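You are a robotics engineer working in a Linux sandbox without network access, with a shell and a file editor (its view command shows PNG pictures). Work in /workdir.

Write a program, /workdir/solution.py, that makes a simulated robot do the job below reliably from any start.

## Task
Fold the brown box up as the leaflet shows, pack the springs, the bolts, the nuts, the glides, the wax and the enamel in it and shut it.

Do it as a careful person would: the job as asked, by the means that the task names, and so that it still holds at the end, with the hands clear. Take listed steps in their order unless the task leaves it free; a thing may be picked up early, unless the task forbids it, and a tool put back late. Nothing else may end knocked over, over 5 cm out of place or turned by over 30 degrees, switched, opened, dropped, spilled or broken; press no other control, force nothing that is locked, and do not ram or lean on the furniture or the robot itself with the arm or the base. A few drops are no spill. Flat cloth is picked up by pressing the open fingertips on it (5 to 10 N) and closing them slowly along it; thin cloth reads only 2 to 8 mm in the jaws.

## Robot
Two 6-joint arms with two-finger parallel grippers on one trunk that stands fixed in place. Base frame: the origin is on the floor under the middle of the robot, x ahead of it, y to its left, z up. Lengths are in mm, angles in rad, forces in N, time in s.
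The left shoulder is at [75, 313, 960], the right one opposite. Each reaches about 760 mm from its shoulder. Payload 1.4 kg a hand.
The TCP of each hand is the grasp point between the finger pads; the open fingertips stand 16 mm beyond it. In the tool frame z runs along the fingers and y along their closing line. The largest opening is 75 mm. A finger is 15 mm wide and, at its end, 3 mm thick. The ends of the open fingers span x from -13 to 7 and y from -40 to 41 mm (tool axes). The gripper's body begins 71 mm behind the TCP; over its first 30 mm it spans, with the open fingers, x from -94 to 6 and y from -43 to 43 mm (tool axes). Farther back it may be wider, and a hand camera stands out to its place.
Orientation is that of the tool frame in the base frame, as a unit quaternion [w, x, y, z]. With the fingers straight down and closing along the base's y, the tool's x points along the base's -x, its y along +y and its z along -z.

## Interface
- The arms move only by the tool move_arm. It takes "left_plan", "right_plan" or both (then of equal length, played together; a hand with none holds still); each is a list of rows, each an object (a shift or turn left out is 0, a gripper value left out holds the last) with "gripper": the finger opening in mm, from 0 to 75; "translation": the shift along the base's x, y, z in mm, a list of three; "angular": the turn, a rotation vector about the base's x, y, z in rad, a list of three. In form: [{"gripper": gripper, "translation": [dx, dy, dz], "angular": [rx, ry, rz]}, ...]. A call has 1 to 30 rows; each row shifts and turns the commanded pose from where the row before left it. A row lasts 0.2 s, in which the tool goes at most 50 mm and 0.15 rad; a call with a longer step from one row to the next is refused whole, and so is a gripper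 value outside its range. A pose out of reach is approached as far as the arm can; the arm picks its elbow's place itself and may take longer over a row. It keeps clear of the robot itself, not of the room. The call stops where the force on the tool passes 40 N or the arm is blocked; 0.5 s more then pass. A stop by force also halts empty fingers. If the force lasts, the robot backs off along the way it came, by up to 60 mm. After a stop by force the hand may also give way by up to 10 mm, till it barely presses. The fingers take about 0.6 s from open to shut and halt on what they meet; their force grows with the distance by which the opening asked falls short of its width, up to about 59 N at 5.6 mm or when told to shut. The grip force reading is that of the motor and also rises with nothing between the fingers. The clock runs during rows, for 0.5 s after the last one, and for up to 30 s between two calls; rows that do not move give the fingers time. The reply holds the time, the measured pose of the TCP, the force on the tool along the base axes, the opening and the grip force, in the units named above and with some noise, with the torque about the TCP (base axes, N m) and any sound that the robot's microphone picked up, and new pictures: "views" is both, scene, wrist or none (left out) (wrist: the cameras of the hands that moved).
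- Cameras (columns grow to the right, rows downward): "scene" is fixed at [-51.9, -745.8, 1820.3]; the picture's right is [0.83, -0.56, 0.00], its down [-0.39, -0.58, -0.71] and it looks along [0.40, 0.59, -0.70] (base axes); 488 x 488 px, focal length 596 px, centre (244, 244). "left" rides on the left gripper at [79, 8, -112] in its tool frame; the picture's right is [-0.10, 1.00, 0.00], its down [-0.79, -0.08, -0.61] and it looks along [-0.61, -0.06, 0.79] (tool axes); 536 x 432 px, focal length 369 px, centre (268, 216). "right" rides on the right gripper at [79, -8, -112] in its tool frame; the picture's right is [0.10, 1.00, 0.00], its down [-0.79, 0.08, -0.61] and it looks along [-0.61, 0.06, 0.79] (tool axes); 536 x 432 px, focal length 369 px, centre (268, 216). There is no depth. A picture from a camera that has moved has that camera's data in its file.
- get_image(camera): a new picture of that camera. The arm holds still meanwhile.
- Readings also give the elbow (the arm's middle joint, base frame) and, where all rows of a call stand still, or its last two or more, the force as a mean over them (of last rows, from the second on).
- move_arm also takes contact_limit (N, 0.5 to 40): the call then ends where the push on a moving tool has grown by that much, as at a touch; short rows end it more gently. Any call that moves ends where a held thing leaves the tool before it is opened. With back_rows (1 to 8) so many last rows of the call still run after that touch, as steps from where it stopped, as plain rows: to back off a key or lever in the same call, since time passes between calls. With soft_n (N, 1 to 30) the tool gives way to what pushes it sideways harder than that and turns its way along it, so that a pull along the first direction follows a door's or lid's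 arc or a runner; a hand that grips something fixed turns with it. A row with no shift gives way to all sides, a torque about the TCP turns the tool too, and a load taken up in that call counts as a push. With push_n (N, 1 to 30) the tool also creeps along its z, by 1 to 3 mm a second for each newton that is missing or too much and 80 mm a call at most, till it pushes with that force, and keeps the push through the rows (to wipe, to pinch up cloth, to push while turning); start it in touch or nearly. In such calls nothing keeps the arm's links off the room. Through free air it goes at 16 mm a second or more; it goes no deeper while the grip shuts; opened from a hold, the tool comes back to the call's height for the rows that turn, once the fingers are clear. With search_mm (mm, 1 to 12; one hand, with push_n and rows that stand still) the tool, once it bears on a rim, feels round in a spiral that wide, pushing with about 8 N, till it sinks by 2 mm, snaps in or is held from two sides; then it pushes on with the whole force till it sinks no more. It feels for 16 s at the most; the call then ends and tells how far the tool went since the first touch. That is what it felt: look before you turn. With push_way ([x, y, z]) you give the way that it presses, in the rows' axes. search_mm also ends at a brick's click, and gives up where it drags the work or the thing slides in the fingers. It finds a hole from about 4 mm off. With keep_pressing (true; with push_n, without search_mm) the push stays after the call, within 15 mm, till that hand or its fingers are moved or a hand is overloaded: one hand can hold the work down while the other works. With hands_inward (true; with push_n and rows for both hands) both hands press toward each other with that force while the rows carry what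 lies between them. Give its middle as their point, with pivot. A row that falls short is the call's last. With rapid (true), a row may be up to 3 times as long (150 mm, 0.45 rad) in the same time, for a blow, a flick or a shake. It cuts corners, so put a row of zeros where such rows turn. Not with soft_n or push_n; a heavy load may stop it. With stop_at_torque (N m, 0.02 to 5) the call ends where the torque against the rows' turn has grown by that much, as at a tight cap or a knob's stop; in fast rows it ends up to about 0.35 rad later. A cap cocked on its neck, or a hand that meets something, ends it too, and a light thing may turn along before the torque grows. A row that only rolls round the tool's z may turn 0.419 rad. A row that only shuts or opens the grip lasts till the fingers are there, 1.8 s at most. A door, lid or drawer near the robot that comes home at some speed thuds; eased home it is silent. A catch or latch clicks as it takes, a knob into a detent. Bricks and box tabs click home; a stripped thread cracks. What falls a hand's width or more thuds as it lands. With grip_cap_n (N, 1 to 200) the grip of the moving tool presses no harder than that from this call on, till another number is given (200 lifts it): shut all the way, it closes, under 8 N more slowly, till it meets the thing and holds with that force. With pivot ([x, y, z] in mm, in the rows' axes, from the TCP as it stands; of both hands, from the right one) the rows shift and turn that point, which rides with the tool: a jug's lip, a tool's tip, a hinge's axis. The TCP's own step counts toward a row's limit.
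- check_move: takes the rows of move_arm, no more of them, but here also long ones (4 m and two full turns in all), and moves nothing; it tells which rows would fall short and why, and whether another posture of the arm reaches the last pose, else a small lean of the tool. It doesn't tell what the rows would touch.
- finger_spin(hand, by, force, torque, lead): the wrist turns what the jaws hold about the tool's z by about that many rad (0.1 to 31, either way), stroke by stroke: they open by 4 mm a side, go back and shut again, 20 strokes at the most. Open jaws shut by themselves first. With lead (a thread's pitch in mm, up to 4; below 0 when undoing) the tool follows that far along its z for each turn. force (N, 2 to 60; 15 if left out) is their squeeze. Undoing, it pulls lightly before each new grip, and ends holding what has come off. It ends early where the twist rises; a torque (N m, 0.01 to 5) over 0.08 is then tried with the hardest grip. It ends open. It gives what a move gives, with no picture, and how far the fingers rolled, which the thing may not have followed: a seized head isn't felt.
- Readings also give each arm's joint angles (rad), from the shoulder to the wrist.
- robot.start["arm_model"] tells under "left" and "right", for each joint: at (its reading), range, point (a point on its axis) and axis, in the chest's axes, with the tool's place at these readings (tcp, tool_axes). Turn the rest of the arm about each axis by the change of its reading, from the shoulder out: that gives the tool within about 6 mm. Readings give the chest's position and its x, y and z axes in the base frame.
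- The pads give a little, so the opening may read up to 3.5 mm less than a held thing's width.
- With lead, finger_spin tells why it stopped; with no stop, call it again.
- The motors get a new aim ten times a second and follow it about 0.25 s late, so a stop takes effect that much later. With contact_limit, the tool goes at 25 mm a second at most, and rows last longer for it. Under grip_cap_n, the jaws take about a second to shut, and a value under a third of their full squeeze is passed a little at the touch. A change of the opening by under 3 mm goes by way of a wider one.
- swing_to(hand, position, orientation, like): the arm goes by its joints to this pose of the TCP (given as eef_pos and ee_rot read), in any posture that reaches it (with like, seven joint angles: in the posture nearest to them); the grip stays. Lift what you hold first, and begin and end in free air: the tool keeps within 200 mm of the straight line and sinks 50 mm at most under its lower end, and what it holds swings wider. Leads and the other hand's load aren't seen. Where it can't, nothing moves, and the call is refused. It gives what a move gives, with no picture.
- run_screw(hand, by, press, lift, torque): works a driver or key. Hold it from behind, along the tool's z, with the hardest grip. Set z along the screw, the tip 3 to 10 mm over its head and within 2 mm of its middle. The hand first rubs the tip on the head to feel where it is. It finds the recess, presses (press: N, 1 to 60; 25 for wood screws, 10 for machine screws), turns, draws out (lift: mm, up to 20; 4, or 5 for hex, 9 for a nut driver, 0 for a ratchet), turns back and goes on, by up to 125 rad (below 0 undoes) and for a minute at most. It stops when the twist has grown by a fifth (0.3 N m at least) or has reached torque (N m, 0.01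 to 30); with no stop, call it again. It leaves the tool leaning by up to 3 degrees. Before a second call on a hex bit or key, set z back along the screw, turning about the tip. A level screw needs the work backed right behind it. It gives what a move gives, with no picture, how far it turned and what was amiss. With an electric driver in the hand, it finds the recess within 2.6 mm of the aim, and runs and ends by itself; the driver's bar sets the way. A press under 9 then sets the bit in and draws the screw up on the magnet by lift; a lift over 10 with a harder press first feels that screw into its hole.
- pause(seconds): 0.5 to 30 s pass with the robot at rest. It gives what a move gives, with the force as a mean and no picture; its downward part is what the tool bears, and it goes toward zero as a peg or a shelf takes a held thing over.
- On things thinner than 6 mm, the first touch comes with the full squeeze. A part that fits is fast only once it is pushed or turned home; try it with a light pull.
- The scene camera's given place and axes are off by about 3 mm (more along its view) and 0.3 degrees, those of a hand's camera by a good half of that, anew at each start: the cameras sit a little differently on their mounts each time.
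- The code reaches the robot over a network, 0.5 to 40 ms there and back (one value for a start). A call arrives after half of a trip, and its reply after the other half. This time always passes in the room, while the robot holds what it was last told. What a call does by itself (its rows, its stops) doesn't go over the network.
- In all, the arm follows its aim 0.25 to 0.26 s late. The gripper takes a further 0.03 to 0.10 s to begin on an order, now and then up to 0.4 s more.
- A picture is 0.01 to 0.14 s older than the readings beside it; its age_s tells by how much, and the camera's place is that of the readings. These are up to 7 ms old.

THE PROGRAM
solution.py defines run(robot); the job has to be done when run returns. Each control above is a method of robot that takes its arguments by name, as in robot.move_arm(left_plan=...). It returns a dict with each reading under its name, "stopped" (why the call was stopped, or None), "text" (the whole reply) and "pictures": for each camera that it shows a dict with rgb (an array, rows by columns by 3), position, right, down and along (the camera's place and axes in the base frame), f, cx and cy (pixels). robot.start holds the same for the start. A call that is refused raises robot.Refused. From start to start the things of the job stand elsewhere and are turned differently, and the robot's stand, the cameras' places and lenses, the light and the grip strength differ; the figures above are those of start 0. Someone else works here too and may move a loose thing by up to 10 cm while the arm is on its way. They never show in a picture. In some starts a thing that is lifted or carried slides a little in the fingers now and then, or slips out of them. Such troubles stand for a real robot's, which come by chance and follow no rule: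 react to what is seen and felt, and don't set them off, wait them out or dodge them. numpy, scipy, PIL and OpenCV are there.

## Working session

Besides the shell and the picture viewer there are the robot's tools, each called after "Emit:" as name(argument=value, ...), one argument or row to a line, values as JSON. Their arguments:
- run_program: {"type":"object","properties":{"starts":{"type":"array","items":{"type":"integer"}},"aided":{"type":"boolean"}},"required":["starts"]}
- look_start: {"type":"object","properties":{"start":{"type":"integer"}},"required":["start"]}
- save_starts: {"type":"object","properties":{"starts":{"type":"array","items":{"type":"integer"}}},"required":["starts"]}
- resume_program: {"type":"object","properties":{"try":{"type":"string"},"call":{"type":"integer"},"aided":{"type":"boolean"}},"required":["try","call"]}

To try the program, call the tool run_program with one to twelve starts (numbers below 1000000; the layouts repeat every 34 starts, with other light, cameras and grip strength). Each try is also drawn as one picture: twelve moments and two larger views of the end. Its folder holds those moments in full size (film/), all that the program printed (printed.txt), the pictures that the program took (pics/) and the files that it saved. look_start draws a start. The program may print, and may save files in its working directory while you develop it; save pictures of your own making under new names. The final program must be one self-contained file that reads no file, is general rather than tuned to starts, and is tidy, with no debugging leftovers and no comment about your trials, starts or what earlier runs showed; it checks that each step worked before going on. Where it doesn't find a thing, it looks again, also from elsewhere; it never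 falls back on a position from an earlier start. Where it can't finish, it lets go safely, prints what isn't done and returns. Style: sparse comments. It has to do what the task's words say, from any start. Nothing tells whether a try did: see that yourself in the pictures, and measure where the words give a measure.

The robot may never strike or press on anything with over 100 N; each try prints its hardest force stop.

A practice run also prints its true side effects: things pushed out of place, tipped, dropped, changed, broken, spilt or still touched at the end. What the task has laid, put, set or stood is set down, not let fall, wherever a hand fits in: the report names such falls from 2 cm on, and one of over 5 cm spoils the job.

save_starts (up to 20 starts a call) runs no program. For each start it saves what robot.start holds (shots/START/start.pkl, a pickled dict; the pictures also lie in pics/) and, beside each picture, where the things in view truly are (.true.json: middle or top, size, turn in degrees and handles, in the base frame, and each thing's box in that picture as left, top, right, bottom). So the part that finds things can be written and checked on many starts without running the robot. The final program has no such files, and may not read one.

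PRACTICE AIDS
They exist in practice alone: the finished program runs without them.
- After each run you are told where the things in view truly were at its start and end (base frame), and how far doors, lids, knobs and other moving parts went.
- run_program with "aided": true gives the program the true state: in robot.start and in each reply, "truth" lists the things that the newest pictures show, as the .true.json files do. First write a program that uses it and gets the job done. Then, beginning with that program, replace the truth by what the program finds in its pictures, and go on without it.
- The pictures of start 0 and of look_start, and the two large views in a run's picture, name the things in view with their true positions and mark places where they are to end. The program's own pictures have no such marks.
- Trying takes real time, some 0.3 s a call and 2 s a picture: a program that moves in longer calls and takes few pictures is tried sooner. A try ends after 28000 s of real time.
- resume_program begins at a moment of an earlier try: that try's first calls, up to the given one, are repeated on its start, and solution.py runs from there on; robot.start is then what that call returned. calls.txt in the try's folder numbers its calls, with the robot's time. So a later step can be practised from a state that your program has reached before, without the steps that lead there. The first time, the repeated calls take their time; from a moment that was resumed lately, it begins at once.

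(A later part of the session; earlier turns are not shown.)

```bash
cd /workdir/dev; cat box.py bench.py main_dev.py main.py debug.py harness.py build.sh
```

```text
def both_halves(half):
    return half + [(-x, y) for x, y in half[::-1]]


def blank():
    """name: parent, hinge point, outward direction and outline, as the blank lies flat."""
    parts = {'base': (None, (0, 0), (0, 1), both_halves([(101.6, -96.6), (101.6, 96.3)])),
             'front': ('base', (0, 96.3), (0, 1), both_halves([(101, 96.3), (101, 149.5)])),
             'top': ('front', (0, 149.5), (0, 1), both_halves([(98.5, 149.5), (98, 156.3)])),
             'inner': ('top', (0, 156.3), (0, 1), both_halves([(97.8, 156.3), (96.8, 206.3)])),
             'back': ('base', (0, -96.6), (0, -1), both_halves([(101, -149.7), (101, -96.6)])),
             'lid': ('back', (0, -149.7), (0, -1), both_halves([(97, -332.5), (97, -149.7)])),
             'flap': ('lid', (0, -332.5), (0, -1), both_halves([(81, -378), (92, -332.5)]))}
    for side, m in (('near', -1), ('far', 1)):
        def mirrored(points, n=1):
            return [(m * x, n * y) for x, y in points][::m * n]
        parts[side] = ('base', (m * 101.6, 0), (m, 0), mirrored([(101.6, -93.3), (154.7, -93.3), (154.7, 93.3), (101.6, 93.3)]))
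        for end, n in (('front', 1), ('back', -1)):
            parts[f'{side} {end} ear'] = (side, (m * 128, n * 93.3), (0, n), mirrored([(104, 93.3), (152.8, 93.3), (152.8, 132), (142.3, 153.1), (104, 153.1)], n))
        parts[side + ' wing'] = ('lid', (m * 97, -255), (m, 0), mirrored([(97, -325.8), (142.3, -310), (142.4, -204), (122.8, -176.5), (108, -163), (97, -156)]))
    return {k: (p, vec(*h, 1.5), vec(*u, 0), np.array(o, float)) for k, (p, h, u, o) in parts.items()}


PARTS = blank()


def frames(angles):
    """Each panel's rotation and shift from the flat blank, for crease angles in degrees."""
    out = {}
    for name, (parent, hinge, u, _) in PARTS.items():
        if parent is None:
            out[name] = np.eye(3), np.zeros(3)
        else:
            R, t = out[parent]
            Q = swivel(np.cross(u, UP), angles[name])
            out[name] = R @ Q, R @ (hinge - Q @ hinge) + t
    return out


def crease(angles, name):
    """A crease's middle, its flap's direction when unfolded, and the direction that the flap first moves in."""
    parent, hinge, u, _ = PARTS[name]
    R, t = frames(angles)[parent]
    return R @ hinge + t, R @ u, R @ UP


def span(name):
    _, hinge, u, outline = PARTS[name]
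    return ((outline - hinge[:2]) @ u[:2]).max()


def grid(xs, ys, zs):
    return np.stack(np.meshgrid(xs, ys, zs), -1).reshape(-1, 3)


FINGER_RIBS = ((16, -6, 3), (6, -16, 5), (-6, -28, 7.5), (-18, -40, 10), (-30, -52, 14), (-45, -82, 20), (-60, -92, 25))
FINGER = np.array([(x, y, z) for z, back, thick in FINGER_RIBS for x in np.linspace(back, 6, 2 + int(-back / 22)) for y in (0, thick)])
PALM = np.r_[grid(np.linspace(-94, 6, 6), np.linspace(-45, 45, 5), (-71, -101)),
             [(-44 + 36 * np.cos(a), 36 * np.sin(a), z) for a in np.arange(8) * np.pi / 4 for z in (-122, -144)],
             grid((25, 48), (0,), (-110,)), grid((67, 99), (-22, 0, 22), (-102, -134))]
HAND_BALLS = np.array([(-6, 0, 0, 18), (-22, 0, -38, 30), (-62, 0, -55, 32), (-44, 0, -125, 42), (35, 0, -110, 14), (60, 0, -114, 14), (83, 0, -118, 24)]
                      + [(x, y, -85, 33) for x in (-20, -68) for y in (-20, 20)])


def hand_cloud(grip):
    f = FINGER + (0, (grip or 0) / 2, 0)
    f[:, 1] = np.minimum(f[:, 1], 52)
    return np.r_[f, f * (1, -1, 1), PALM]


def arm_balls(side, q, grip=0):
    """Balls (x, y, z, radius) that cover an arm."""
    (_, shoulder, elbow, wrist, roll, _), axes, p, R = chain(side, q)
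    across, motor = axes[1], axes[4] * SIGN[side]
    along = turn(across * FORE_BEND) @ unit(wrist - elbow)
    balls = [(*shoulder + (elbow - shoulder) * k, 34) for k in (.4, .55, .7, .85)]
    balls += [(*p + across * k, 36) for p in (elbow, (elbow + wrist - along * 170) / 2, wrist - along * 170) for k in (-20, 20)]
    balls += [(*wrist - along * k, 34) for k in (35, 70, 105, 140)]
    balls += [(*wrist, 42), (*(wrist + roll) / 2 + motor * 30, 40)] + [(*roll + motor * k, 37) for k in (0, 35, 70)]
    hand = HAND_BALLS + (0, 0, 0, (grip or 0) / 3) * (HAND_BALLS[:, 2:3] > -60)
    return np.r_[balls, np.c_[hand[:, :3] @ R.T + p, hand[:, 3]]]


def leftmost(balls):
    return (balls[:, 1] + balls[:, 3]).max()


def ball_gap(a, b):
    return (cdist(a[:, :3], b[:, :3]) - a[:, 3:] - b[:, 3]).min()


def panel_gap(points, placed, skip=()):
    gap = 1e3
    for name, (R, t) in placed.items():
        if name not in skip:
            outline = PARTS[name][3]
            P = (points - t) @ R
            d = np.maximum(np.maximum((*outline.min(0), 0) - P, P - (*outline.max(0), 3)), 0)
            gap = min(gap, np.sqrt((d * d).sum(1).min()))
    return gap


def finger_skin():
    z, back, thick = np.array(FINGER_RIBS[::-1], float).T
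    return np.array([(x, y, h) for h in np.arange(16, -50, -2.) for x in np.linspace(np.interp(h, z, back), 6, 5) for y in (0, np.interp(h, z, thick))])


SKIN = finger_skin()


def within(outline, P):
    edge = np.roll(outline, -1, 0) - outline
    side = edge[:, 0] * (P[:, 1, None] - outline[:, 1]) - edge[:, 1] * (P[:, 0, None] - outline[:, 0])
    return (side >= 0).all(1) | (side <= 0).all(1)


def touching(placed, name, spot, R, force, face=1, grip=0):
    """The way in which a hand, a fingertip over a spot of the flat blank, bears on that panel's outer (1) or inner (-1) face."""
    Q, t = placed[name]
    skin, tip = np.r_[SKIN, SKIN * (1, -1, 1)], TIP
    if grip:
        finger = np.sign(R[2, 1])
        skin, tip = (SKIN + (0, grip / 2, 0)) * (1, finger, 1), TIP + (0, finger * grip / 2, 0)
    P = (skin - tip) @ R.T @ Q + (*spot, 0)
    k = np.argmax(np.where(within(PARTS[name][3], P), P[:, 2] * face, -1e3))
    return Way(Q @ (*P[k, :2], 1.5 - 1.5 * face) + t, R, grip, Q[:, 2] * face * force, skin[k])


# where each hand's camera looks at the flat blank (x, y), with the hand's roll and tilt
SURVEY = {'left': ((0, 110, 0, 0), (-30, 100, 80, 0), (20, 10, 45, 15), (-40, -20, 0, 30), (30, 130, -45, 10), (-10, 60, -90, 0), (0, 200, -60, 20), (-90, 280, 0, 0), (70, 290, 0, 0)),
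          'right': ((0, -270, 0, 0), (-30, -250, -80, 0), (20, -120, -45, 15), (-40, -40, 0, 30), (30, -280, 45, 10), (-10, -170, 90, 0), (0, -370, 60, 20), (-90, -440, 0, 0), (70, -450, 0, 0))}


class Bench:
    """What is known of the box and the items, how the hands get about, and how they look."""

    def __init__(self, robot):
        self.rig = Rig(robot)
        self.rig.o = vec(0, 0, BOARD_TOP)
        self.board, self.scene = (vec(2000, 0, BOARD_TOP), np.eye(3)), None
        self.angle, self.latched = dict(FLAT), set()
        self.loose, self.packed, self.tried = {}, {}, []

    def planner(self, without=None):
        items = {**{name: item.into(self.rig.o, self.rig.F) for name, item in self.loose.items() if item}, **self.packed}
        return Planner(self.rig, self.board[0], [item for name, item in items.items() if name != without])

    def shape(self, **changes):
        return frames({**self.angle, **changes})

    def bearing(self, s, spot):
        away = self.rig.F.T @ (self.rig.F @ spot + self.rig.o - (60, 300 * SIGN[s], 0))
        return np.degrees(np.arctan2(away[1], away[0]))

    def rest_way(self, s, back=0):
        rig = self.rig
        Q = rz(np.arcsin(min(.64, (rig.wall - 385) / 390)) if s == 'left' else -.7 - back / 300)
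        return Way(rig.F.T @ (vec(60, 300 * SIGN[s], 930 + back) + Q[:, 0] * 275 - rig.o), rig.F.T @ Q @ DOWN)

    def parked(self, s):
        return np.linalg.norm(self.rig.here(s).p - self.rest_way(s).p) < 25

    def park(self, s):
        if not self.parked(s):
            self.travel(s, self.rest_way(s))

    def aside(self, s, w):
        """The same pose, moved toward the arm's own side of the table."""
        rig = self.rig
        p = rig.F @ w.p + rig.o - (60, 300 * SIGN[s], 0)
        shift = SIGN[s] * np.clip(-SIGN[s] * p[1] - 40, 0, 150)
        yaw = np.arctan2(p[1] + shift, p[0]) - np.arctan2(p[1], p[0])
        return w.but(p=w.p + rig.F[1] * shift, R=rz(yaw) @ w.R)

    def passing(self, s, w):
        """A pose on the way, drawn toward the middle of the arm's reach till it is clear of the stand, the wall and the leaflet."""
        radius = np.hypot(*(self.rig.F @ w.p + self.rig.o)[:2] - (60, 300 * SIGN[s]))
        planner, inward = self.planner(), level(self.bearing(s, w.p)) * np.sign(340 - radius)
        return max((w.by(inward * mm) for mm in (0, 20, 40, 60)), key=lambda v: min(12, planner.room(s, v, {})[0]))

    def above(self, s, w, height):
        """The pose raised to a height, and drawn in a little if the arm would be stretched out there."""
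        ways = [w.by(UP * max(0, height - w.p[2]) - level(self.bearing(s, w.p)) * mm) for mm in (0, 5, 10, 15, 20)]
        return next((v for v in ways if self.rig.joints(s, v, 1)[2] > .02), ways[0])

    def travel(self, s, w, height=100, **kw):
        """Up, across (by the arm's own side if the other arm is in the way) and on to a pose above w."""
        rig = self.rig
        start, end = self.above(s, rig.here(s), height), self.above(s, w.slack().but(p=w.tcp() + w.R @ TIP, at=TIP), height)
        for a, b in ((start, end), (self.aside(s, start), self.aside(s, end))):
            q0, q1 = rig.joints(s, a)[0], rig.joints(s, b)[0]
            n = int(abs(q1 - q0).max() / .25) + 1
            ways = [start, a]
            for k in range(1, n):
                p, R = fk(s, q0 + (q1 - q0) * k / n)
                p = rig.F.T @ (p + R @ TIP - rig.o)
                ways.append(self.passing(s, Way((*p[:2], a.p[2] + (b.p[2] - a.p[2]) * k / n), rig.F.T @ R, w.grip)))
            ways += [b, end]
            gaps = [ball_gap(arm_balls(s, rig.joints(s, v, 1)[0]), rig.balls(OTHER[s])) for v in ways]
            if min(gaps) > min(gaps[0], gaps[-1], 60) - 2:
                break
        return rig.go({s: [v for v, u in zip(ways, ways[1:] + [None]) if v is not u]}, **kw)

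    def scene_view(self, screens=()):
        return View(self.rig.last['pictures']['scene'], *self.scene, (1, .05), [self.rig.balls(s) for s in SIGN], screens)

    def look_at(self, s, spot, roll=0, tilt=0, at=(-18, 0, 139)):
        """Takes a hand's camera to where it sees a spot, as near to the given roll and tilt as it can, for a picture."""
        bearing, placed = self.bearing(s, spot), self.shape()
        options = []
        for lean in (-20, 0, 10, 20, 30, 40):
            for more in (0, -30, 30, -60, 60, -90, 90):
                R = swivel(np.cross(level(bearing), UP), lean) @ aim(-UP, level(bearing + 180 + roll + more))
                w = Way(spot, R, 75, at=at)
                w = Way(w.tcp() + R @ TIP, R, 75)
                w = w.by(UP * max(0, 100 - w.p[2]))
                options.append((abs(lean - tilt) / 8 + abs(more) / 20, s, [(w, placed)], w))
        for *_, w in self.planner().best(options)[:1]:
            self.park(OTHER[s])
            if self.travel(s, w, rest=4, views='wrist'):
                return Shot(self.rig, s)

    def survey(self):
        """Finds the blank, calibrates the cameras and the arms on it, and finds the items."""
        rig = self.rig
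        self.scene = camera_pose(rig.last['pictures']['scene'])
        for tries in range(5):
            views = [self.scene_view()]
            found = find_blank(views[0])
            if found:
                rig.wall = found[0][1] + 525
                if tries:
                    break
            for s in SIGN:
                self.travel(s, self.rest_way(s, 40 * tries).but(grip=75))
            rig.snap(SIGN, 'scene')
        else:
            raise Trouble('the blank is not to be seen')
        self.board = rig.o, rig.F = found
        self.scene = views[0].c, views[0].R
        for s in SIGN:
            for shift in (0, 25, -25):
                shots = [self.look_at(s, vec(x + shift, y - abs(shift) * SIGN[s], 0), roll, tilt) for x, y, roll, tilt in SURVEY[s]]
                shots = [shot for shot in shots if shot]
                x, agree = calibrate(shots, *found)
                if agree >= 6:
                    break
            else:
                raise Trouble(f'the {s} camera does not make out the blank')
            rig.cal[s] = x
            views += [shot.view(x) for shot in shots[-4:]]
            self.park(s)
        self.loose = {name: find_item(name, views, self.board, rig.o) for name in ITEMS}

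    def look(self, s, *guesses, loaded=False):
        """Updates the box's place and crease angles from the cameras, trusting that of hand s most.

        Each guess names creases that may have turned far, with their ranges; the one that fits best is taken."""
        rig = self.rig
        hands = [s] + [OTHER[s]] * (not self.parked(OTHER[s]))
        rig.snap(hands, 'both')
        views = [Shot(rig, hand, loaded or hand != s).view(rig.cal[hand], (.4, .12) if hand == s else (1.5, .4)) for hand in hands] + [self.scene_view()]

        def best(stray):
            found = []
            for loose in guesses or [{}]:
                free = [name for name, deg in self.angle.items() if (abs(deg) > 5 or PARTS[name][0] in loose) and name not in self.latched]
                found.append(Sighting(views, rig.o, rig.F, self.angle, loose, free, stray))
            return max(found, key=lambda seen: seen.points * (1.5 - .5 / max(seen.share, .1)))
        seen = best(7)
        if seen.share < .72:
            wide = best(26)
            seen = wide if wide.points > seen.points * 1.12 else seen
        if seen.points < 40 or seen.share < .36:
            print('  lost', seen.points, seen.share)  #D
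            raise Trouble('the box is not to be made out')
        rig.o, rig.F, self.angle = seen.o, seen.F, seen.angle
        report(self, seen, seen.support)  #D
        return seen

    def seek_box(self):
        """Finds the box afresh, with both hands out of the way."""
        rig = self.rig
        for s in SIGN:
            self.park(s)
        rig.snap(SIGN, 'scene')
        rig.o, rig.F = find_box(self.scene_view(), rig.o, rig.F, self.angle)
        print('  seek', rig.o - self.board[0], np.degrees(log(rig.F)[2]))  #D
        self.look_at('left', vec(-40, 60, 0), 0, 15, (-35, 0, 150))
        self.look('left')

LOW = [(315.2, 114.3), (267.1, 450.3)]


def run(robot):
    import time
    job = Folder(robot)
    if STATES:
        key = vec(robot.start['time'], *robot.start['left_eef_pos'], *robot.start['right_eef_pos'])
        st = min(STATES, key=lambda st: np.linalg.norm(key - st['key']))
        print('resumed', key - st['key'])
        job.rig.__dict__.update(st['rig']), job.__dict__.update(st['job']), DEV.update(st['dev'])
        job.loose, job.packed = [{n: i and Item(n, *i) for n, i in st[k].items()} for k in ('loose', 'packed')]
        robot.n, robot.truth = st['n'], {**st['truth'], **robot.truth}
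        job.seek_box()
    else:
        begin(job)
        if any(np.linalg.norm(vec(*robot.start['left_eef_pos'][:2]) - p) < 2 for p in LOW):
            print('!! low sides forced')
            BENDS.update(far=(ACROSS, 140, 70), near=(ACROSS, 140, 70))
            job.seat_sides = lambda: None
        job.survey()
        for name, item in job.loose.items():
            if not item:
                with suppress(Trouble):
                    job.locate(name)
            report_item(job, name, job.loose[name], 'survey')
    stages = [('sides', job.fold_sides), ('ears', job.fold_ears), ('front', job.fold_front), ('fill', job.fill), ('wings', job.fold_lid_flaps), ('lid', job.close)]
    labels = [label for label, _ in stages]
    for label, step in stages[labels.index(FIRST):labels.index(LAST) + 1]:
        print('==', label, robot.n, round(job.rig.last['time']), 'cpu', round(time.process_time()), time.strftime('%H:%M:%S'))
        try:
            step()
        except Exception as e:
            import traceback
            print('!!', label, e if isinstance(e, Trouble) else traceback.format_exc())
            with suppress(Trouble):
                job.withdraw()
            if label in ('sides', 'front'):
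                break
    job.withdraw()
    peek(job, 'left', 'end')
    print('== end', robot.n, round(job.rig.last['time']), 'cpu', round(time.process_time()), time.strftime('%H:%M:%S'))


def run(robot):
    job = Folder(robot)
    begin(job)
    job.survey()
    for name, item in job.loose.items():
        if not item:
            job.locate(name)
        report_item(job, name, job.loose[name], 'survey')
    stages = [('sides', job.fold_sides), ('ears', job.fold_ears), ('front', job.fold_front)] + [(name, job.pack, name) for name in ITEMS]
    stages += [('wings', job.stand_up, 'far wing', 'near wing', 'flap'), ('lid', job.close)]
    for label, step, *args in stages:
        print('==', label, robot.n, round(job.rig.last['time']))
        try:
            step(*args)
        except Trouble as e:
            print('!!', label, e)
            job.withdraw()
            if label == 'sides':
                break
        except Exception:
            import traceback
            print('!! crash', label, traceback.format_exc())
            job.withdraw()
    job.withdraw()
    peek(job, 'left', 'end')
    print('== end', robot.n, round(job.rig.last['time']))


TN = {'near': 'right side', 'far': 'left side', 'front': 'front wall', 'top': 'wall top', 'inner': 'inner wall', 'back': 'back wall', 'lid': 'lid', 'flap': 'lid flap',
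      'near wing': 'right lid wing', 'far wing': 'left lid wing', **{f'{a} {e} ear': f'{b} {e} ear' for a, b in (('near', 'right'), ('far', 'left')) for e in ('front', 'back')}}
PEEK = ('end', 'near', 'far', 'near wing', 'far wing', 'front')
DEV = {'o': None, 'was': {}}


def true_box(job):
    b = job.rig.robot.truth.get('brown box')
    return b and (vec(*b['centre'][:2], 751), rz(np.radians(b['yaw'] + 180)))


def report(job, seen, loose):
    r = job.rig.robot
    if not r.truth:
        print(r.n, f'look {seen.points:.0f} {seen.share:.2f}', job.rig.o[:2], {k: f'{seen.angle[k]:.0f} s{seen.support[k]:.0f}' for k in loose})
        return
    O, F = true_box(job)
    T = {k: r.truth[n]['now'] for k, n in TN.items() if n in r.truth}
    moved, err = O - DEV['O'], (job.rig.o - job.board[0]) - (O - DEV['O'])
    print(r.n, f'look {seen.points:.0f} {seen.share:.2f} moved', moved[:2], 'err', err[:2], f'{np.degrees(log(job.rig.F @ job.board[1].T @ DEV["F"] @ F.T)[2]):.1f} tilt {r.truth["brown box"]["tilt"]}',
          {k: f'{seen.angle[k]:.0f}/{T.get(k)} s{seen.support[k]:.0f}' for k in loose},
          'OFF', {k: f'{seen.angle[k]:.0f}/{v}' for k, v in T.items() if k not in loose and abs(seen.angle[k] - v) > 4},
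          'NEW', {k: v for k, v in T.items() if k not in loose and abs(v - DEV['was'].get(k, 0)) > 3})
    DEV['was'].update({k: v for k, v in T.items() if k in loose or abs(v - DEV['was'].get(k, 0)) > 3})


def report_item(job, name, item, label=''):
    r = job.rig.robot
    t = r.truth.get(name)
    if item is None or not t or 'O' not in DEV:
        print(r.n, label, name, item and item.c, t and t['centre'])
        return
    own = item.into(*job.board)
    c = DEV['F'].T @ (vec(*t['centre']) - DEV['O'])
    yaw = (np.degrees(np.arctan2(own.R[1, 0], own.R[0, 0]) + log(DEV['F'])[2]) - t['yaw'] + 90) % 180 - 90
    print(r.n, label, name, 'true', c, 'err', own.c - c, f'yaw {yaw * (not is_round(name)):.0f} tilt {item.tilt():.0f}/{t["tilt"]}')


def begin(job):
    if job.rig.robot.truth:
        DEV['O'], DEV['F'] = true_box(job)


def peek(job, s, name):
    r = job.rig.robot
    if r.truth and name in PEEK:
        job.rig.snap([s], 'scene')
        T = {k: r.truth[n]['now'] for k, n in TN.items() if n in r.truth}
        print(r.n, 'peek', name, {k: v for k, v in T.items() if k == name or (name == 'front' and ('front' in k or k in ('near', 'far', 'top', 'inner'))) or abs(v - DEV['was'].get(k, 0)) > 2 or name == 'end'})


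import pickle as _pk, time as _tm


class _Logged:
    def __init__(self, robot):
        self._r = robot
        self.start = robot.start
        self.Refused = robot.Refused
        self._f = open('log.pkl', 'wb')
        self.n, self.t0 = 0, _tm.time()
        self.truth = {}
        self._note('start', {}, robot.start)

    def _note(self, name, kw, out):
        o = dict(out)
        o['pictures'] = {c: {**{k: v for k, v in p.items() if k != 'rgb'}, 'png': cv2.imencode('.png', p['rgb'])[1]}
                         for c, p in out.get('pictures', {}).items()}
        self.last_truth = out.get('truth', []) or []
        for t in self.last_truth:
            self.truth[t['name'].replace('brown box ', '')] = t
        _pk.dump((self.n, name, kw, o), self._f)
        self._f.flush()
        for k in out:
            if 'sound' in k or 'heard' in k: print('   HEARD', self.n, k, out[k])

    def mark(self, label, **data):
        _pk.dump((self.n, 'mark', dict(label=label, **data), {}), self._f)
        self._f.flush()

    def __getattr__(self, name):
        fn = getattr(self._r, name)

        def call(**kw):
            if _tm.time() > self.t0 + 80 * 60:
                raise TimeoutError('budget')
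            out = fn(**kw)
            self.n += 1
            self._note(name, kw, out)
            return out
        return call


_run = run


def run(robot):
    import sys, traceback
    np.set_printoptions(precision=1, suppress=True, linewidth=200)
    out, sys.stdout = sys.stdout, open('out.txt', 'w', buffering=1)
    try:
        _run(_Logged(robot))
    except Exception:
        traceback.print_exc(file=sys.stdout)
        print(traceback.format_exc()[-300:], file=out)
    sys.stdout = out
    print(' '.join(l.strip()[:70] for l in open('out.txt') if l.startswith('!!') or l.startswith('Not done'))[-300:])
#!/bin/bash
cd /workdir/dev; cat "$@" > ../solution.py; python3 -m py_compile ../solution.py
```

```bash
cd /workdir/dev; cat pack.py; grep -n "def fold_ear" -A36 old/fold056.py; cat s.sh; cat d6.py
```

```text
# where each item goes if the hand can get there: x, y and turn in the box
SLOTS = {'springs': (52, 20, 90), 'bolts': (-52, 47, 0), 'nuts': (3, 50, 90), 'glides': (-52, -3, 0), 'wax': (12, -55, 0), 'enamel': (-50, -58, 0)}
ROOM = vec(-82, -78, 3), vec(82, 72, 46)
# where each hand can put an item down that is in the blank's way
LAY_BY = {'left': (vec(-60, 245, 0), vec(150, 330, 28)), 'right': (vec(-85, -320, 3), vec(85, -185, 31))}
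FINGER_RIM = SKIN.reshape(-1, 5, 2, 3)[::2, ::4].reshape(-1, 3)
PAD = vec(-2, 0, 11)


def fingers(grip):
    rim = FINGER_RIM + (0, grip / 2, 0)
    return np.r_[rim, rim * (1, -1, 1)]


def fits_in(item):
    """Whether an item in the box's frame leaves room for the lid, its wings and its flap."""
    skin = item.skin()
    return (skin.min(0) > ROOM[0] - (9, 11, 20)).all() and (skin.max(0) < ROOM[1] + (9, 8, 5)).all()


class Tray:
    """The open box or a lay-by and what lies there as a map of heights, and the places in it for a held item."""

    def __init__(self, rig, item, others, room=ROOM, margin=3):
        self.rig, self.on_edge, self.others, self.room, self.known = rig, item.tilt() > 60, others, room, {}
        self.slot = SLOTS[item.name][:2] if room is ROOM else np.mean(room, 0)[:2]
        x, y = np.mgrid[-500:500, -500:500]
        self.height = np.where(((abs(x) > 94) | (y > 83) | (y < -86) & (abs(x) > 36)) & (room is ROOM), 59, room[0][2]).astype(np.float32)
        self.booked = np.zeros_like(self.height)
        for other, (x, y, deg) in SLOTS.items():
            if other in others:
                self.paint(self.height, others[other], others[other].skin()[:, 2].max(), margin)
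                self.paint(self.booked, others[other], .7, margin + 4)
            elif other != item.name:
                self.paint(self.booked, Item(other, vec(x, y, 0), swivel(UP, deg)), 1, 4)

    def paint(self, plane, item, value, margin):
        hull = cv2.convexHull(np.rint(item.skin()[:, 1::-1] + 500).astype(np.int32))
        mask = cv2.dilate(cv2.fillConvexPoly(np.zeros(plane.shape, np.uint8), hull, 1), cv2.getStructuringElement(cv2.MORPH_ELLIPSE, (2 * margin + 1,) * 2))
        np.maximum(plane, mask * np.float32(value), out=plane)

    def under(self, plane, spots, points):
        i, j = [np.rint(a[:, :2]).astype(int) @ (1000, 1) for a in (spots + 500, points.clip(-160, 160))]
        return plane.ravel()[i[:, None] + j]

    def place(self, s, held, width):
        """The cost and the hand's way of the best place for an item held as given in tool axes, or None."""
        key = s, width, *np.rint(np.r_[held.c / 3, abs(held.R[:, 2]) * 12, held.R[0, 2] * held.R[2, 2] * 12, abs(held.R[1, 0]) * (not is_round(held.name))])
            self.known[key] = self.search(s, held, width)

    def search(self, s, held, width):
        best = (45, None)
        for pitch in sorted(range(-42, 43, 7), key=lambda deg: held.out_of(0, DOWN @ ry(np.radians(deg))).tilt()):
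            R = DOWN @ ry(np.radians(pitch))
            item = held.out_of(0, R)
            tilt, fall = item.tilt(), item.c[2] - item.toppled().c[2]
            price = abs(pitch) / 25 + (tilt / 5 + fall / 4 if tilt < 48 and fall < 14 else 22 if tilt > 80 and self.on_edge else 99)
            for yaw in range(0, 360, 15) if price < best[0] else ():
                best = min(best, self.at_turn(s, held, width, swivel(UP, yaw) @ R, price), key=lambda b: b[0])
        return best if best[1] else None

    def at_turn(self, s, held, width, R, price):
        rig, item = self.rig, held.out_of(0, R)
        foot = vec(*item.c[:2], item.skin()[:, 2].min())
        flat = item.toppled().skin() - foot
        body, hand = np.r_[item.skin()[::2] - foot, flat], np.r_[fingers(width + 12), PALM] @ R.T - foot
        low, high = (self.room[0] - body.min(0))[:2], (self.room[1] - body.max(0))[:2]
        corners = grid(*[np.linspace(a, b, 3) for a, b in zip(low, high)], (3,))
        margin = vec(*[min(ik(s, rig.F @ (p - foot + UP * h) + rig.o, rig.F @ R)[1] + h / 2e3 for h in (0, 110)) for p in corners]).reshape(3, 3)
        if margin.max() < .1 or (low > high).any():
            return 99, None
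        spots = grid(*[np.linspace(a, b, 25) for a, b in zip(low, high)], (0,))
        blend = np.maximum(0, 1 - abs(np.linspace(0, 2, 25)[:, None] - np.arange(3)))
        margin = (blend @ margin @ blend.T).ravel()
        below = self.under(self.height, spots, body)
        spots[:, 2] = below.max(1)
        borne = (below > spots[:, 2:] - 2).mean(1)
        lift = np.maximum((self.under(self.height, spots, hand) - hand[:, 2]).max(1) - spots[:, 2], 0)
        cost = price + np.linalg.norm(spots[:, :2] - self.slot, axis=1) / 20 + lift + np.maximum(.25 - margin, 0) * 30
        cost += np.where(spots[:, 2] > 4, 20 * (1.35 - borne), 10 * self.under(self.booked, spots, body).mean(1))
        cost += 99 * ((margin < .1) | (lift > 6) | (borne < .75) | (spots[:, 2] + flat[:, 2].max() > self.room[1][2]))
        k = cost.argmin()
        return cost[k], Way(spots[k] + UP * lift[k] - foot, R, at=(0, 0, 0))


def in_hand(item, w, axis):
    """An item in tool axes, once the jaws have centred it and squared its given axis with them."""
    held = item.into(w.tcp(), w.R)
    a = w.R.T @ axis
    square = turn(np.cross(a, (0, 1, 0)) * np.sign(a[1]))
    return Item(item.name, held.c * (1, 0, 1), square @ held.R)


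def grasps(item, height_under):
    """Ways of putting the open fingers round an item: cost, way, the item's axis between them and its width."""
    k = abs(item.R[2]).argmax()
    if is_round(item.name):
        axes = [(item.R @ level(deg), item.half[0]) for deg in range(0, 360, 20)] + [(item.R[:, 2] * m, item.half[2]) for m in (1, -1)]
    else:
        axes = [(item.R[:, j] * m, item.half[j]) for j in range(3) for m in (1, -1)]
    for axis, half in axes:
        if half > 31 or abs(axis[2]) > .65:
            continue
        lean = np.degrees(np.arcsin(abs(axis[2])))
        for follow in (1, .5) if lean > 8 else (0,):
            y = unit(axis * (1, 1, follow))
            upright = aim(y * y[2] - UP, np.cross(UP, y))
            for pitch in (0, -14, 14, -26, 26, -34, 34, -41, 41):
                for spare in (13, 8):
                    w = Way(item.c, upright @ ry(np.radians(pitch)), min(75, 2 * (half + spare)), at=PAD)
                    P = np.r_[fingers(w.grip), fingers(2 * half)] @ w.R.T + w.tcp()
                    lift = max(0, (height_under(P) + 3 - P[:, 2]).max() / -upright[2, 2])
                    if lift < (item.half[2] - 1 if k == 2 else 6):
                        cost = lift * .8 + abs(pitch) / 12 + lean * (1.2 - follow) / 4 + (13 - w.grip / 2 + half) * .7
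                        yield cost, w.by(-upright[:, 2] * lift), axis, 2 * half


def backed(w, mm):
    return w.by(-w.R[:, 2] * mm)


class Packer(Bench):
    carrier = None

    def height_under(self, P):
        return np.where(within(PARTS['near wing'][3], P) | within(PARTS['lid'][3], P), 3, ground(P @ self.rig.F.T + self.rig.o, self.board) - self.rig.o[2])

    def raised(self, w, mm):
        """The way moved up, square to its closing line. From under the stand's edge a hand comes out along its fingers."""
        if (self.rig.F @ w.p + self.rig.o)[0] < 215 and w.R[0, 2] < 0:
            return backed(w, -mm / w.R[2, 2])
        return w.by(unit(UP - w.R[:, 1] * w.R[2, 1]) * mm)

    def standing(self):
        return {name: frame for name, frame in self.shape().items() if name.split()[0] in ('near', 'far', 'front', 'top', 'inner') and 'wing' not in name}

    def choose(self, name, tray, keep=None):
        """The best grasp from which the item can also be put in the box: hand, way, axis and width. keep is a grasp to stay near."""
        rig, item = self.rig, self.loose[name].into(self.rig.o, self.rig.F)
        planner, walls, best = self.planner(name), self.standing(), (60, None)
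        options = [(cost + (np.linalg.norm(log(w.R @ keep[1].R.T)) * 8 + 9 * (s != keep[0]) if keep else 0), s, w, axis, width)
                   for cost, w, axis, width in grasps(item, self.height_under) for s in SIGN if ik(s, rig.F @ w.tcp() + rig.o, rig.F @ w.R)[1] > 0]
        for cost, s, w, axis, width in sorted(options, key=lambda o: o[0]):
            if cost + 1 > best[0] or best[1] and len(tray.known) > 6:
                break
            room = planner.rate(s, [(w, walls), (backed(w, 40).but(grip=75), walls), (backed(w, 90).but(grip=75), walls)], clear_of_tip=64)[0]
            room = min(room, panel_gap(fingers(w.grip) @ w.R.T + w.tcp(), walls) - 3)
            cost += max(0, 12 - room) * .7
            if room > 0 and cost + 1 < best[0]:
                place = tray.place(s, in_hand(item, w, axis), width)
                if place and cost + place[0] < best[0]:
                    best = cost + place[0], (s, w, axis, width)
                    note = f'cost {cost:.1f}+{place[0]:.1f} room {room:.0f}'  #D
        if best[1]: print('  choose', name, best[1][0], note, 'z', best[1][1].R[:, 2] * 57, 'x', best[1][1].R[:, 0], best[1][1].grip, best[1][3])  #D
        return best[1]

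    def screens(self):
        """The upper halves of the walls, which may hide items."""
        walls = [np.c_[PARTS[name][3], np.zeros(len(PARTS[name][3]))] @ Q.T + t for name, (Q, t) in self.standing().items()]
        return [np.maximum(P, (-1e3, -1e3, 27)) @ self.rig.F.T + self.rig.o for P in walls if P[:, 2].max() > 27]

    def spot(self, name, view):
        """Notes where a view shows an item, if it does."""
        item = find_item(name, [view], self.board, self.rig.o, self.loose[name])
        report_item(self, name, item, 'spot')  #D
        self.loose[name] = item or self.loose[name]
        return item

    def glance(self, name, s):
        self.rig.snap([s], 'wrist')
        return self.spot(name, Shot(self.rig, s).view(self.rig.cal[s], screens=self.screens()))

    def peer(self, name, place, roll=0, tilt=0):
        """Looks for an item at a place with the nearer hand."""
        rig = self.rig
        s = 'left' if (rig.F @ place + rig.o)[1] > 0 else 'right'
        shot = self.look_at(s, place, roll, tilt, (-35, 0, 128))
        return shot and self.spot(name, shot.view(rig.cal[s], screens=self.screens()))

    def locate(self, name):
        """Looks for an item where it was, then over the whole bench."""
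        rig, known = self.rig, self.loose[name]
        if known and any(self.peer(name, known.into(rig.o, rig.F).c, roll, tilt) for roll, tilt in ((30, 0), (-40, 10))):
            return
        for s in SIGN:
            self.park(s)
        rig.snap(SIGN, 'scene')
        if self.spot(name, self.scene_view(self.screens())):
            self.peer(name, self.loose[name].into(rig.o, rig.F).c)
            return
        places = grid((-170, 0, 170), (440, 260, 80, -100, -280, -460, -620), (0,))
        start = known.into(rig.o, rig.F).c if known else vec(0, 0, 0)
        if not any(self.peer(name, place) for place in sorted(places, key=lambda p: np.linalg.norm(p - start))):
            raise Trouble(f'the {name} cannot be found')

    def lower(self, s, w, height):
        """Comes down on w in short steps; gives the height at which something bore the hand, or 0."""
        rig = self.rig
        free = rig.push(s)[2]
        for h in np.arange(0, height - 2, 6)[::-1]:
            ok = rig.go({s: self.raised(w, h)}, step=6, rest=2)
            above = rig.here(s, w.at, True).p[2] - w.p[2]
            rig.show(f'lower {h} free {free:.1f}', s)  #D
            if not ok or free - rig.push(s)[2] > 7 and above > h + 1:
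                return max(above, 0)
        return 0

    def nudge(self, name):
        """Drags an item that cannot be gripped where it lies toward the middle of an arm's reach."""
        rig, item = self.rig, self.loose[name].into(self.rig.o, self.rig.F)
        if (abs(item.c[:2]) < 95).all():
            raise Trouble(f'the {name} cannot be gripped in the box')
        s = 'left' if self.loose[name].c[1] > 0 else 'right'
        planner, walls, bearing = self.planner(name), self.standing(), self.bearing(s, item.c)
        hand = fingers(0)

        def options():
            for course in range(0, 360, 30):
                d = level(bearing + course)
                swept = (item.skin()[::3] + np.arange(0, 101, 20)[:, None, None] * d).reshape(-1, 3)
                x, y, _ = rig.F @ (item.c + d * 90) + rig.o - (60, 300 * SIGN[s], 0)
                cost = abs(np.hypot(x, y) - 380) / 10 + max(0, 220 - x) / 5 + max(0, y + 300 * SIGN[s] + 170 - rig.wall) / 3
                cost += 20 * ((self.height_under(swept) - swept[:, 2]).max() > 8 and item.tilt() < 5)
                cost += 20 * (min([other.gaps(swept).min() for other in planner.items], default=9) < 4) + 35 * (panel_gap(swept[len(swept) // 6:], walls) < 6)
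                for tilt in (0, 20, -20, 30, -30, 38, 44):
                    for roll in (0, -50, 50, -95, 95):
                        R = swivel(np.cross(level(bearing), UP), tilt) @ aim(-UP, level(bearing + 180 + roll))

                        def way(mm, R=R, d=d):
                            P = (hand - TIP) @ R.T + (*(item.c + d * mm)[:2], 0)
                            return Way((*(item.c + d * mm)[:2], (np.maximum(self.height_under(P), self.height_under(P + d * 10)) + 3 - P[:, 2]).max()), R, 0)
                        first = next(mm for mm in range(-20, -140, -5) if item.gaps(hand @ R.T + way(mm).tcp()).min() > 7 or mm < -130)
                        if first > -90:
                            yield cost + abs(tilt) / 6, s, [(way(mm).by(UP * h), walls) for mm in (first, first + 100) for h in (0, 100)], (way, first)
        found = planner.best(options())
        if not found or found[0][1] < 0:
            raise Trouble(f'the {name} cannot be reached')
        way, first = found[0][-1]
        print('  nudge', name, found[0][:3], way(first).p, way(first + 100).p, way(0).R[:, 2] * 57, way(0).R[:, 0])  #D
        self.park(OTHER[s])
        self.travel(s, way(first), grip_cap_n=10)
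        rig.reach(s, way(first).by(UP * 30), tol=2, step=20)
        if self.lower(s, way(first), 30) < 5:
            for mm in range(first + 25, first + 101, 25):
                rig.go({s: [way(k) for k in (mm - 17, mm - 8, mm)]}, step=5, rest=1)
                rig.show('drag', s)  #D
                if np.linalg.norm(rig.here(s).p - way(mm).p) > 16:
                    break
        now = rig.here(s)
        rig.go({s: [now.by(unit(way(first).p - way(0).p) * 8), now.by(unit(way(first).p - way(0).p) * 8 + UP * 40)]}, step=10)
        self.loose[name] = Item(name, item.c + (now.p - way(first).p) * (.8, .8, 0), item.R).out_of(rig.o, rig.F)

    def pick(self, name, tray):
        """Grips an item and lifts it; gives the hand, the item in its axes and the width, or None."""
        rig, choice = self.rig, self.choose(name, tray)
        if not choice:
            return self.nudge(name)
        for back in (90, 40):
            for _ in range(3):
                s, w, axis, width = choice
                look = backed(w, back).but(grip=75)
                if np.linalg.norm(log(rig.here(s).R @ w.R.T)) > .3 or np.linalg.norm(rig.here(s, w.at).p - look.p) > 70:
                    self.park(OTHER[s])
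                    self.travel(s, backed(w, 90).but(grip=75), grip_cap_n=25)
                rig.go({s: look}, step=20, rest=3)
                if not self.glance(name, s) and back == 90 and not self.peer(name, w.p):
                    return
                choice = self.choose(name, tray, choice)
                if not choice:
                    return
                if choice[0] == s and np.linalg.norm(choice[1].p - w.p) < 12 and np.linalg.norm(log(choice[1].R @ w.R.T)) < .3:
                    break
        s, w, axis, width = choice
        rig.reach(s, self.raised(w, 24), tol=1.5, step=15, grip_cap_n=25)
        above = self.lower(s, w, 24)
        if above < 5:
            shut = self.raised(w, above + (above > 0)).but(grip=0)
            held = in_hand(self.loose[name].into(rig.o, rig.F), rig.here(s), axis)
            rig.go({s: shut}, rest=7)
            print('  grip', name, rig.last[s + '_grip_width'], width)  #D
            if -6 < rig.last[s + '_grip_width'] - width < 5:
                self.carrier = s
                if rig.go({s: [self.raised(shut, 30), backed(self.raised(shut, 30), 45)]}, step=10) and rig.last[s + '_grip_width'] > width - 6:
                    return s, held, width
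                return self.set_down()
        self.let_go(s, w.grip)

    def let_go(self, s, grip):
        rig = self.rig
        now = rig.here(s, loaded=True)
        rig.go({s: now}, step=4)
        rig.go({s: now.but(grip=min(grip, 75))}, rest=4)
        clear = self.raised(now, 30)
        clear = clear.by(UP * max(0, 70 - clear.p[2]))
        rig.go({s: [self.raised(now, 10), self.raised(now, 30), clear, backed(clear, 15).but(grip=75)]}, step=12, rest=3)
        self.carrier = None

    def set_down(self):
        """Lowers what a hand still carries onto whatever is under it."""
        rig, s = self.rig, self.carrier
        now = rig.here(s)
        if rig.last[s + '_grip_width'] > 8:
            self.lower(s, self.raised(now, -now.p[2] - 8), now.p[2] + 8)
        self.let_go(s, rig.last[s + '_grip_width'] + 12)

    def withdraw(self):
        """Lets go of everything and takes both hands to rest."""
        rig = self.rig
        if self.carrier:
            self.set_down()
        busy = [s for s in SIGN if not self.parked(s)]
        for s in busy:
            width = rig.last[s + '_grip_width']
            now = rig.here(s, loaded=True).but(grip=min(75, width + 20) if width > 1.5 else None)
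            rig.go({s: now}, step=6, rest=3)
            if now.p[2] < 90:
                with suppress(Trouble):
                    rig.go({s: self.above(s, backed(now, 35), 0)}, step=10)
        for s in sorted(busy, key=lambda s: -SIGN[s] * rig.here(s).p[1]) * 3:
            with suppress(Trouble):
                self.edge_away(s)
                self.park(s)

    def edge_away(self, s):
        """Moves a hand up and outward in short steps till it is well clear of the other arm."""
        rig = self.rig
        for _ in range(5):
            other, now = rig.balls(OTHER[s]), rig.here(s)
            if ball_gap(rig.balls(s), other) > 25:
                break
            steps = [now.by(d) for d in grid((-15, 0, 15), (0, 20 * SIGN[s]), (5, 20)) if rig.joints(s, now.by(d), 1)[2] > 0]
            rig.go({s: max(steps, key=lambda w: ball_gap(arm_balls(s, rig.joints(s, w, 1)[0]), other), default=now)}, step=10, rest=1)

    def put(self, name, s, held, width, tray):
        """Sets the held item down in the box. Where it lands on another's edge, it tries again with more room."""
        rig, placed = self.rig, tray.place(s, held, width)
        for margin in (7, 11, None):
            if not placed:
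                break
            w = placed[1]
            hang = max(((TIP - held.skin()) @ R[2]).max() for R in (rig.here(s).R, w.R))
            if not self.travel(s, w, height=75 + hang, rest=2):
                break
            self.look(s)
            if not rig.reach(s, self.raised(w, 26), tol=1.5, step=15) or rig.last[s + '_grip_width'] < width - 6:
                break
            placed = self.lower(s, w, 26) > 9 and margin and Tray(rig, self.loose[name], tray.others, tray.room, margin).place(s, held, width)
            if not placed:
                self.carrier = None
        now = rig.here(s, loaded=True)
        self.loose[name] = held.out_of(now.tcp(), now.R).toppled().out_of(rig.o, rig.F)
        report_item(self, name, self.loose[name], 'put')  #D
        if self.carrier:
            self.set_down()
        else:
            self.let_go(s, width + 12)

    def carry(self, name, room, done):
        """Takes an item to the box or a lay-by, as often as it takes till it is seen to lie as it should."""
        rig, seen = self.rig, False
        for _ in range(8):
            if not seen:
                self.locate(name)
            item = self.loose[name].into(rig.o, rig.F)
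            others = self.packed if room is ROOM else {other.name: other for other in self.planner(name).items}
            tray = Tray(rig, item, others, room)
            if done(item, tray):
                return item
            got, seen = self.pick(name, tray), False
            if got:
                self.put(name, *got, tray)
                felt = self.loose[name]
                seen = self.glance(name, got[0]) or self.peer(name, felt.into(rig.o, rig.F).c, 30)
                if seen and np.linalg.norm(seen.c - felt.c) < 15 and felt.tilt() < 60:
                    self.loose[name] = Item(name, felt.c + (seen.c - felt.c) * (.4, .4, 0), felt.R, seen.sightings)
        raise Trouble(f'the {name} cannot be put in place')

    def pack(self, name):
        def done(item, tray):
            wedged = (abs(item.c[:2]) < 92).all() and item.skin()[:, 2].max() < 58
            return fits_in(item) or wedged and not self.choose(name, tray)
        self.packed[name] = self.carry(name, ROOM, done)
        del self.loose[name]

    def pack_all(self):
        for name in list(ITEMS) * 2:
            print('==', name, self.rig.robot.n)  #D
            try:
                if name in self.loose:
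                    self.pack(name)
            except Trouble as why:
                print(f'{name}: {why}')
                self.withdraw()
                self.seek_box()
        if self.loose:
            raise Trouble('not packed: ' + ', '.join(self.loose))
217:    def fold_ear(self, name, final):
218-        rig, (_, hinge, u, _) = self.rig, PARTS[name]
219-        m, n, start = np.sign(hinge[0]), u[1], -56
220-        shape_at = lru_cache(None)(lambda deg: self.shape(**{name: deg}))
221-
222-        def options():
223-            for s, yaw, (tilt, toward) in product(SIGN, range(0, 360, 30), [(0, 0), *product((15, 30), (45, 90, 135, 180))]):
224-                R = swivel(np.cross(level(toward) * (-m, -n, 0), UP), tilt) @ aim(-UP, level(yaw))
225-
226-                def way(deg, f=1, R=R):
227-                    spot = m * np.interp(deg, (90, final), (130, 113)), hinge[1] + n * 49
228-                    return touching(shape_at(deg), name, spot, R, f * max(deg, 0) / 100)
229-                path = [(way(deg), shape_at(deg)) for deg in (final, 90, 10, start)]
230-                high = np.average([w.p[2] for w, _ in path], weights=(4, 2, 3, 0)) - 20
231-                yield high / 3.5 + tilt / 20 + 3 * self.tried.count((name, s, yaw)), s, path, (yaw, way)
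232-        spots = [(0, (x, -n * y, 3)) for x in (0, -m * 40) for y in (0, 40)]
233-        room, s, (yaw, way), held = self.planner().pair(options(), lambda _: spots, [shape_at(90), shape_at(final)], 18, skip=[name], clear_of_tip=0)
234-        self.tried.append((name, s, yaw))
235-        print('  plan', name, s, f'room {room:.1f} z', way(0).R[:, 2] * 57, 'x', way(0).R[:, 0], 'contact', vec(way(10).p[2], way(90).p[2], way(final).p[2]), 'hold', held.p, held.R[:, 2] * 57, held.R[:, 0])  #D
236-        self.hold(OTHER[s], held)
237-        self.travel(s, way(start), grip_cap_n=10)
238-        self.look(s)
239-        shape_at.cache_clear()
240-        rig.reach(s, way(start), step=20, tol=2)
241-        rig.show('pre', s)  #D
242-        self.lean_on(s, [way(deg) for deg in np.linspace(start, final, 16)[1:]], held, rest=2)
243-        rig.show('over', s)  #D
244-        rig.wait(12)
245-        peek(self, s, name)  #D
246-        self.lean_on(s, [way(deg, max(0, deg - 90) / 60) for deg in np.linspace(final - 10, 70, 8)] + [way(70, 0).by(UP * 70)], held, step=10)
247-        self.angle[name] = 87
248-        self.confirm(s, name, held)
249-
250-    def seat_side(self, side):
251-        """Presses on the top edge of an ear till it stands on the floor, which brings its side wall upright."""
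252-        rig, m = self.rig, np.sign(PARTS[side][1][0])
253-
--
575:    def fold_ears(self):
576-        for more in (0, 3, 6, 6):
577-            for name in EARS:
578-                if self.angle[name] < 77:
579-                    self.draw_near(38)
580-                    self.attempt(self.fold_ear, name, 142 + more)
581-            for side in ('far', 'near'):
582-                if self.angle[side] < 70:
583-                    self.stand_up(side)
584-        for name in EARS:
585-            if self.angle[name] < 60:
586-                raise Trouble(f'the {name} does not stay in')
587-        for side in ('far', 'near') * 2:
588-            if self.angle[side] < 85:
589-                self.attempt(self.seat_side, side)
590-
591-    def fold_front(self):
592-        for _ in range(6):
593-            if self.angle['front'] <= 7:
594-                self.attempt(self.raise_edge, 'front', (140, 115), 36, 6)
595-            if self.angle['front'] > 7:
596-                self.attempt(self.roll_front, 'front')
597-            if self.locked():
598-                self.angle.update({'front': 90, 'top': 88, 'inner': 92, 'near': 89, 'far': 89, 'near front ear': 90, 'far front ear': 90})
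599-                self.latched = {'front', 'top', 'inner', 'near', 'far', 'near front ear', 'far front ear'}
600-                return
601-        raise Trouble('the front wall does not lock')
602-
603-    def fill(self):
604-        self.draw_near(20)
605-        self.pack_all()
606-
607-    def fold_lid_flaps(self):
608-        self.stand_up('far wing', 'near wing', 'flap')
609-
610-    def close(self):
611-        for _ in range(5):
#!/bin/bash
# s.sh RUN stage [starts]: the looks, peeks and plans of one stage
r=$1; st=$2; shift 2
for d in $( [ $# -gt 0 ] && for k in "$@"; do echo /workdir/runs/${r}_start$k; done || ls -d /workdir/runs/${r}_start* ); do echo "#### $d" | sed 's/.*start/#### /'
awk -v s="$st" '/^== /{on=($2==s)} on' $d/out.txt | grep -vE ' at \[|fit ' | sed -E "s/'//g; s/ OFF \{\}//; s/ NEW \{\}//; s/ tilt 0 / /; s/\{\} ?//; s/ +/ /g; s/\[ /[/g; s/ front ear/F/g; s/ back ear/B/g; s/ z \[.*//; s/moved \[[^]]*\] //; s/\. / /g" | cut -c1-${W:-170}; done
exec(open('mock.py').read());exec(open('truthitems.py').read())
import io,contextlib,traceback
from collections import defaultdict
class Seen: support=defaultdict(lambda:5);share=.8;points=500
def one(k):
    S,T,O,F=shot(k);r=Mock(S);job=Folder(r);job.board=job.rig.o,job.rig.F=O,F;job.rig.wall=O[1]+525
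    job.loose={n:true_item(T[n],O,F) for n in ITEMS if n in T}
    shapes=[]
    def look(self,s,*guesses,loaded=False):
        loose=guesses[0] if guesses else {}
        for n in loose:
            if n in EARS and self.angle[n]==0 and len(loose)>1: self.angle[n]=-8
        if 'near' in loose and self.angle['near']>80 and self.angle['far front ear']<50: self.angle['near']=84
        elif 'near' in loose and self.angle['near']>80: self.angle['near']=88
        shapes.append((r.n,self.shape()))
        return Seen
    def carry(self,name,room,done):
        print('!! carry',name,room[0]); self.loose[name]=Item(name,np.mean(room,0)*(1,1,0)+(0,0,12),np.eye(3)).out_of(self.rig.o,self.rig.F)
    def fill():
        job.draw_near(20)
        for n,(x,y,deg) in SLOTS.items():
            it=Item(n,vec(x,y,0),swivel(UP,deg));job.packed[n]=Item(n,vec(x,y,3+it.half[2]),it.R)
        job.loose.clear()
    Folder.carry=carry
    Folder.look=look;Folder.look_at=lambda *a:None;Folder.seek_box=lambda s:None;Folder.locate=lambda s,n:None;Folder.inspect=lambda s,n:print('!! inspect',n);Folder.contents_show=lambda s:False;Folder.locked=lambda s:getattr(s,'pressed',False)
    if not hasattr(Folder,'pt0'): Folder.pt0=Folder.press_top
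    def pt(self,*a):
        try: Folder.pt0(self,*a)
        except Trouble as e: print('!! press_top',e)
        self.pressed=True
    Folder.press_top=pt
    rep=r.reply
    def reply():
        o=rep()
        for s in SIGN:
            o[s+'_grip_width']=max(o[s+'_grip_width'],1.2)
            q=job.rig.aim[s];p,R=fk(s,q)
            if s in job.rig.goal: o.update({s+'_eef_pos':p.tolist(),s+'_ee_rot':np.roll(Rot.from_matrix(R).as_quat(),1).tolist(),s+'_joint angles':np.insert(q,2,0).tolist()})
        return o
    r.reply=reply
    t=time.time()
    with contextlib.redirect_stdout(io.StringIO()) as f:
        for s in SIGN: job.park(s)
        for label,step,*args in [('sides', job.fold_sides), ('ears', job.fold_ears), ('front', job.fold_front),('x',fill),('wings', job.fold_lid_flaps), ('lid', job.close),('w',job.withdraw)]:
            print('==',label,r.n)
            try: step(*args)
            except Trouble as e: print('!!',e)
            except Exception: print('!!',traceback.format_exc()[-400:].replace('\n',' | '))
    worst={}
    for n,s,p,R,g in r.trail:
        q=ik(s,p,R)[0];p,R=true_pose(s,q,np.zeros(18));hand=(hand_cloud(g)@R.T+p-O);b=arm_balls(s,q,g)
        for key,v in dict(wall=O[1]+525-leftmost(b),leaf=(200+.3*hand[:,2]-hand[:,0])[abs(hand[:,1])<260].min(initial=99),stand=(np.hypot(np.maximum(b[:,0]-162,0),np.maximum(b[:,2]-893,0))-b[:,3])[b[:,2]>815].min()).items():
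            worst[key]=min(worst.get(key,(99,)),(round(v),n))
    L=f.getvalue().splitlines();open(f'/tmp/d6_{k}.txt','w').write(f.getvalue())
    rooms=[f"{l.split(' room ')[0][7:].replace('left','L').replace('right','R')} {l.split(' room ')[1].split()[0]}" for l in L if l.startswith('  plan') and ' room ' in l and float(l.split(' room ')[1].split()[0])<6]
    return f'{k} calls {r.n} t {r.t:.0f} cpu {time.time()-t:.0f} {worst} {rooms}\n'+''.join(l[:300]+'\n' for l in L if any(a in l for a in ('!!','REACH','MOCK',': ','plan slide','plan beside','plan press')) and 'peek' not in l)[:1200]
from multiprocessing import Pool
print(''.join(Pool(2).map(one,list(map(int,sys.argv[1:])),1)))
```

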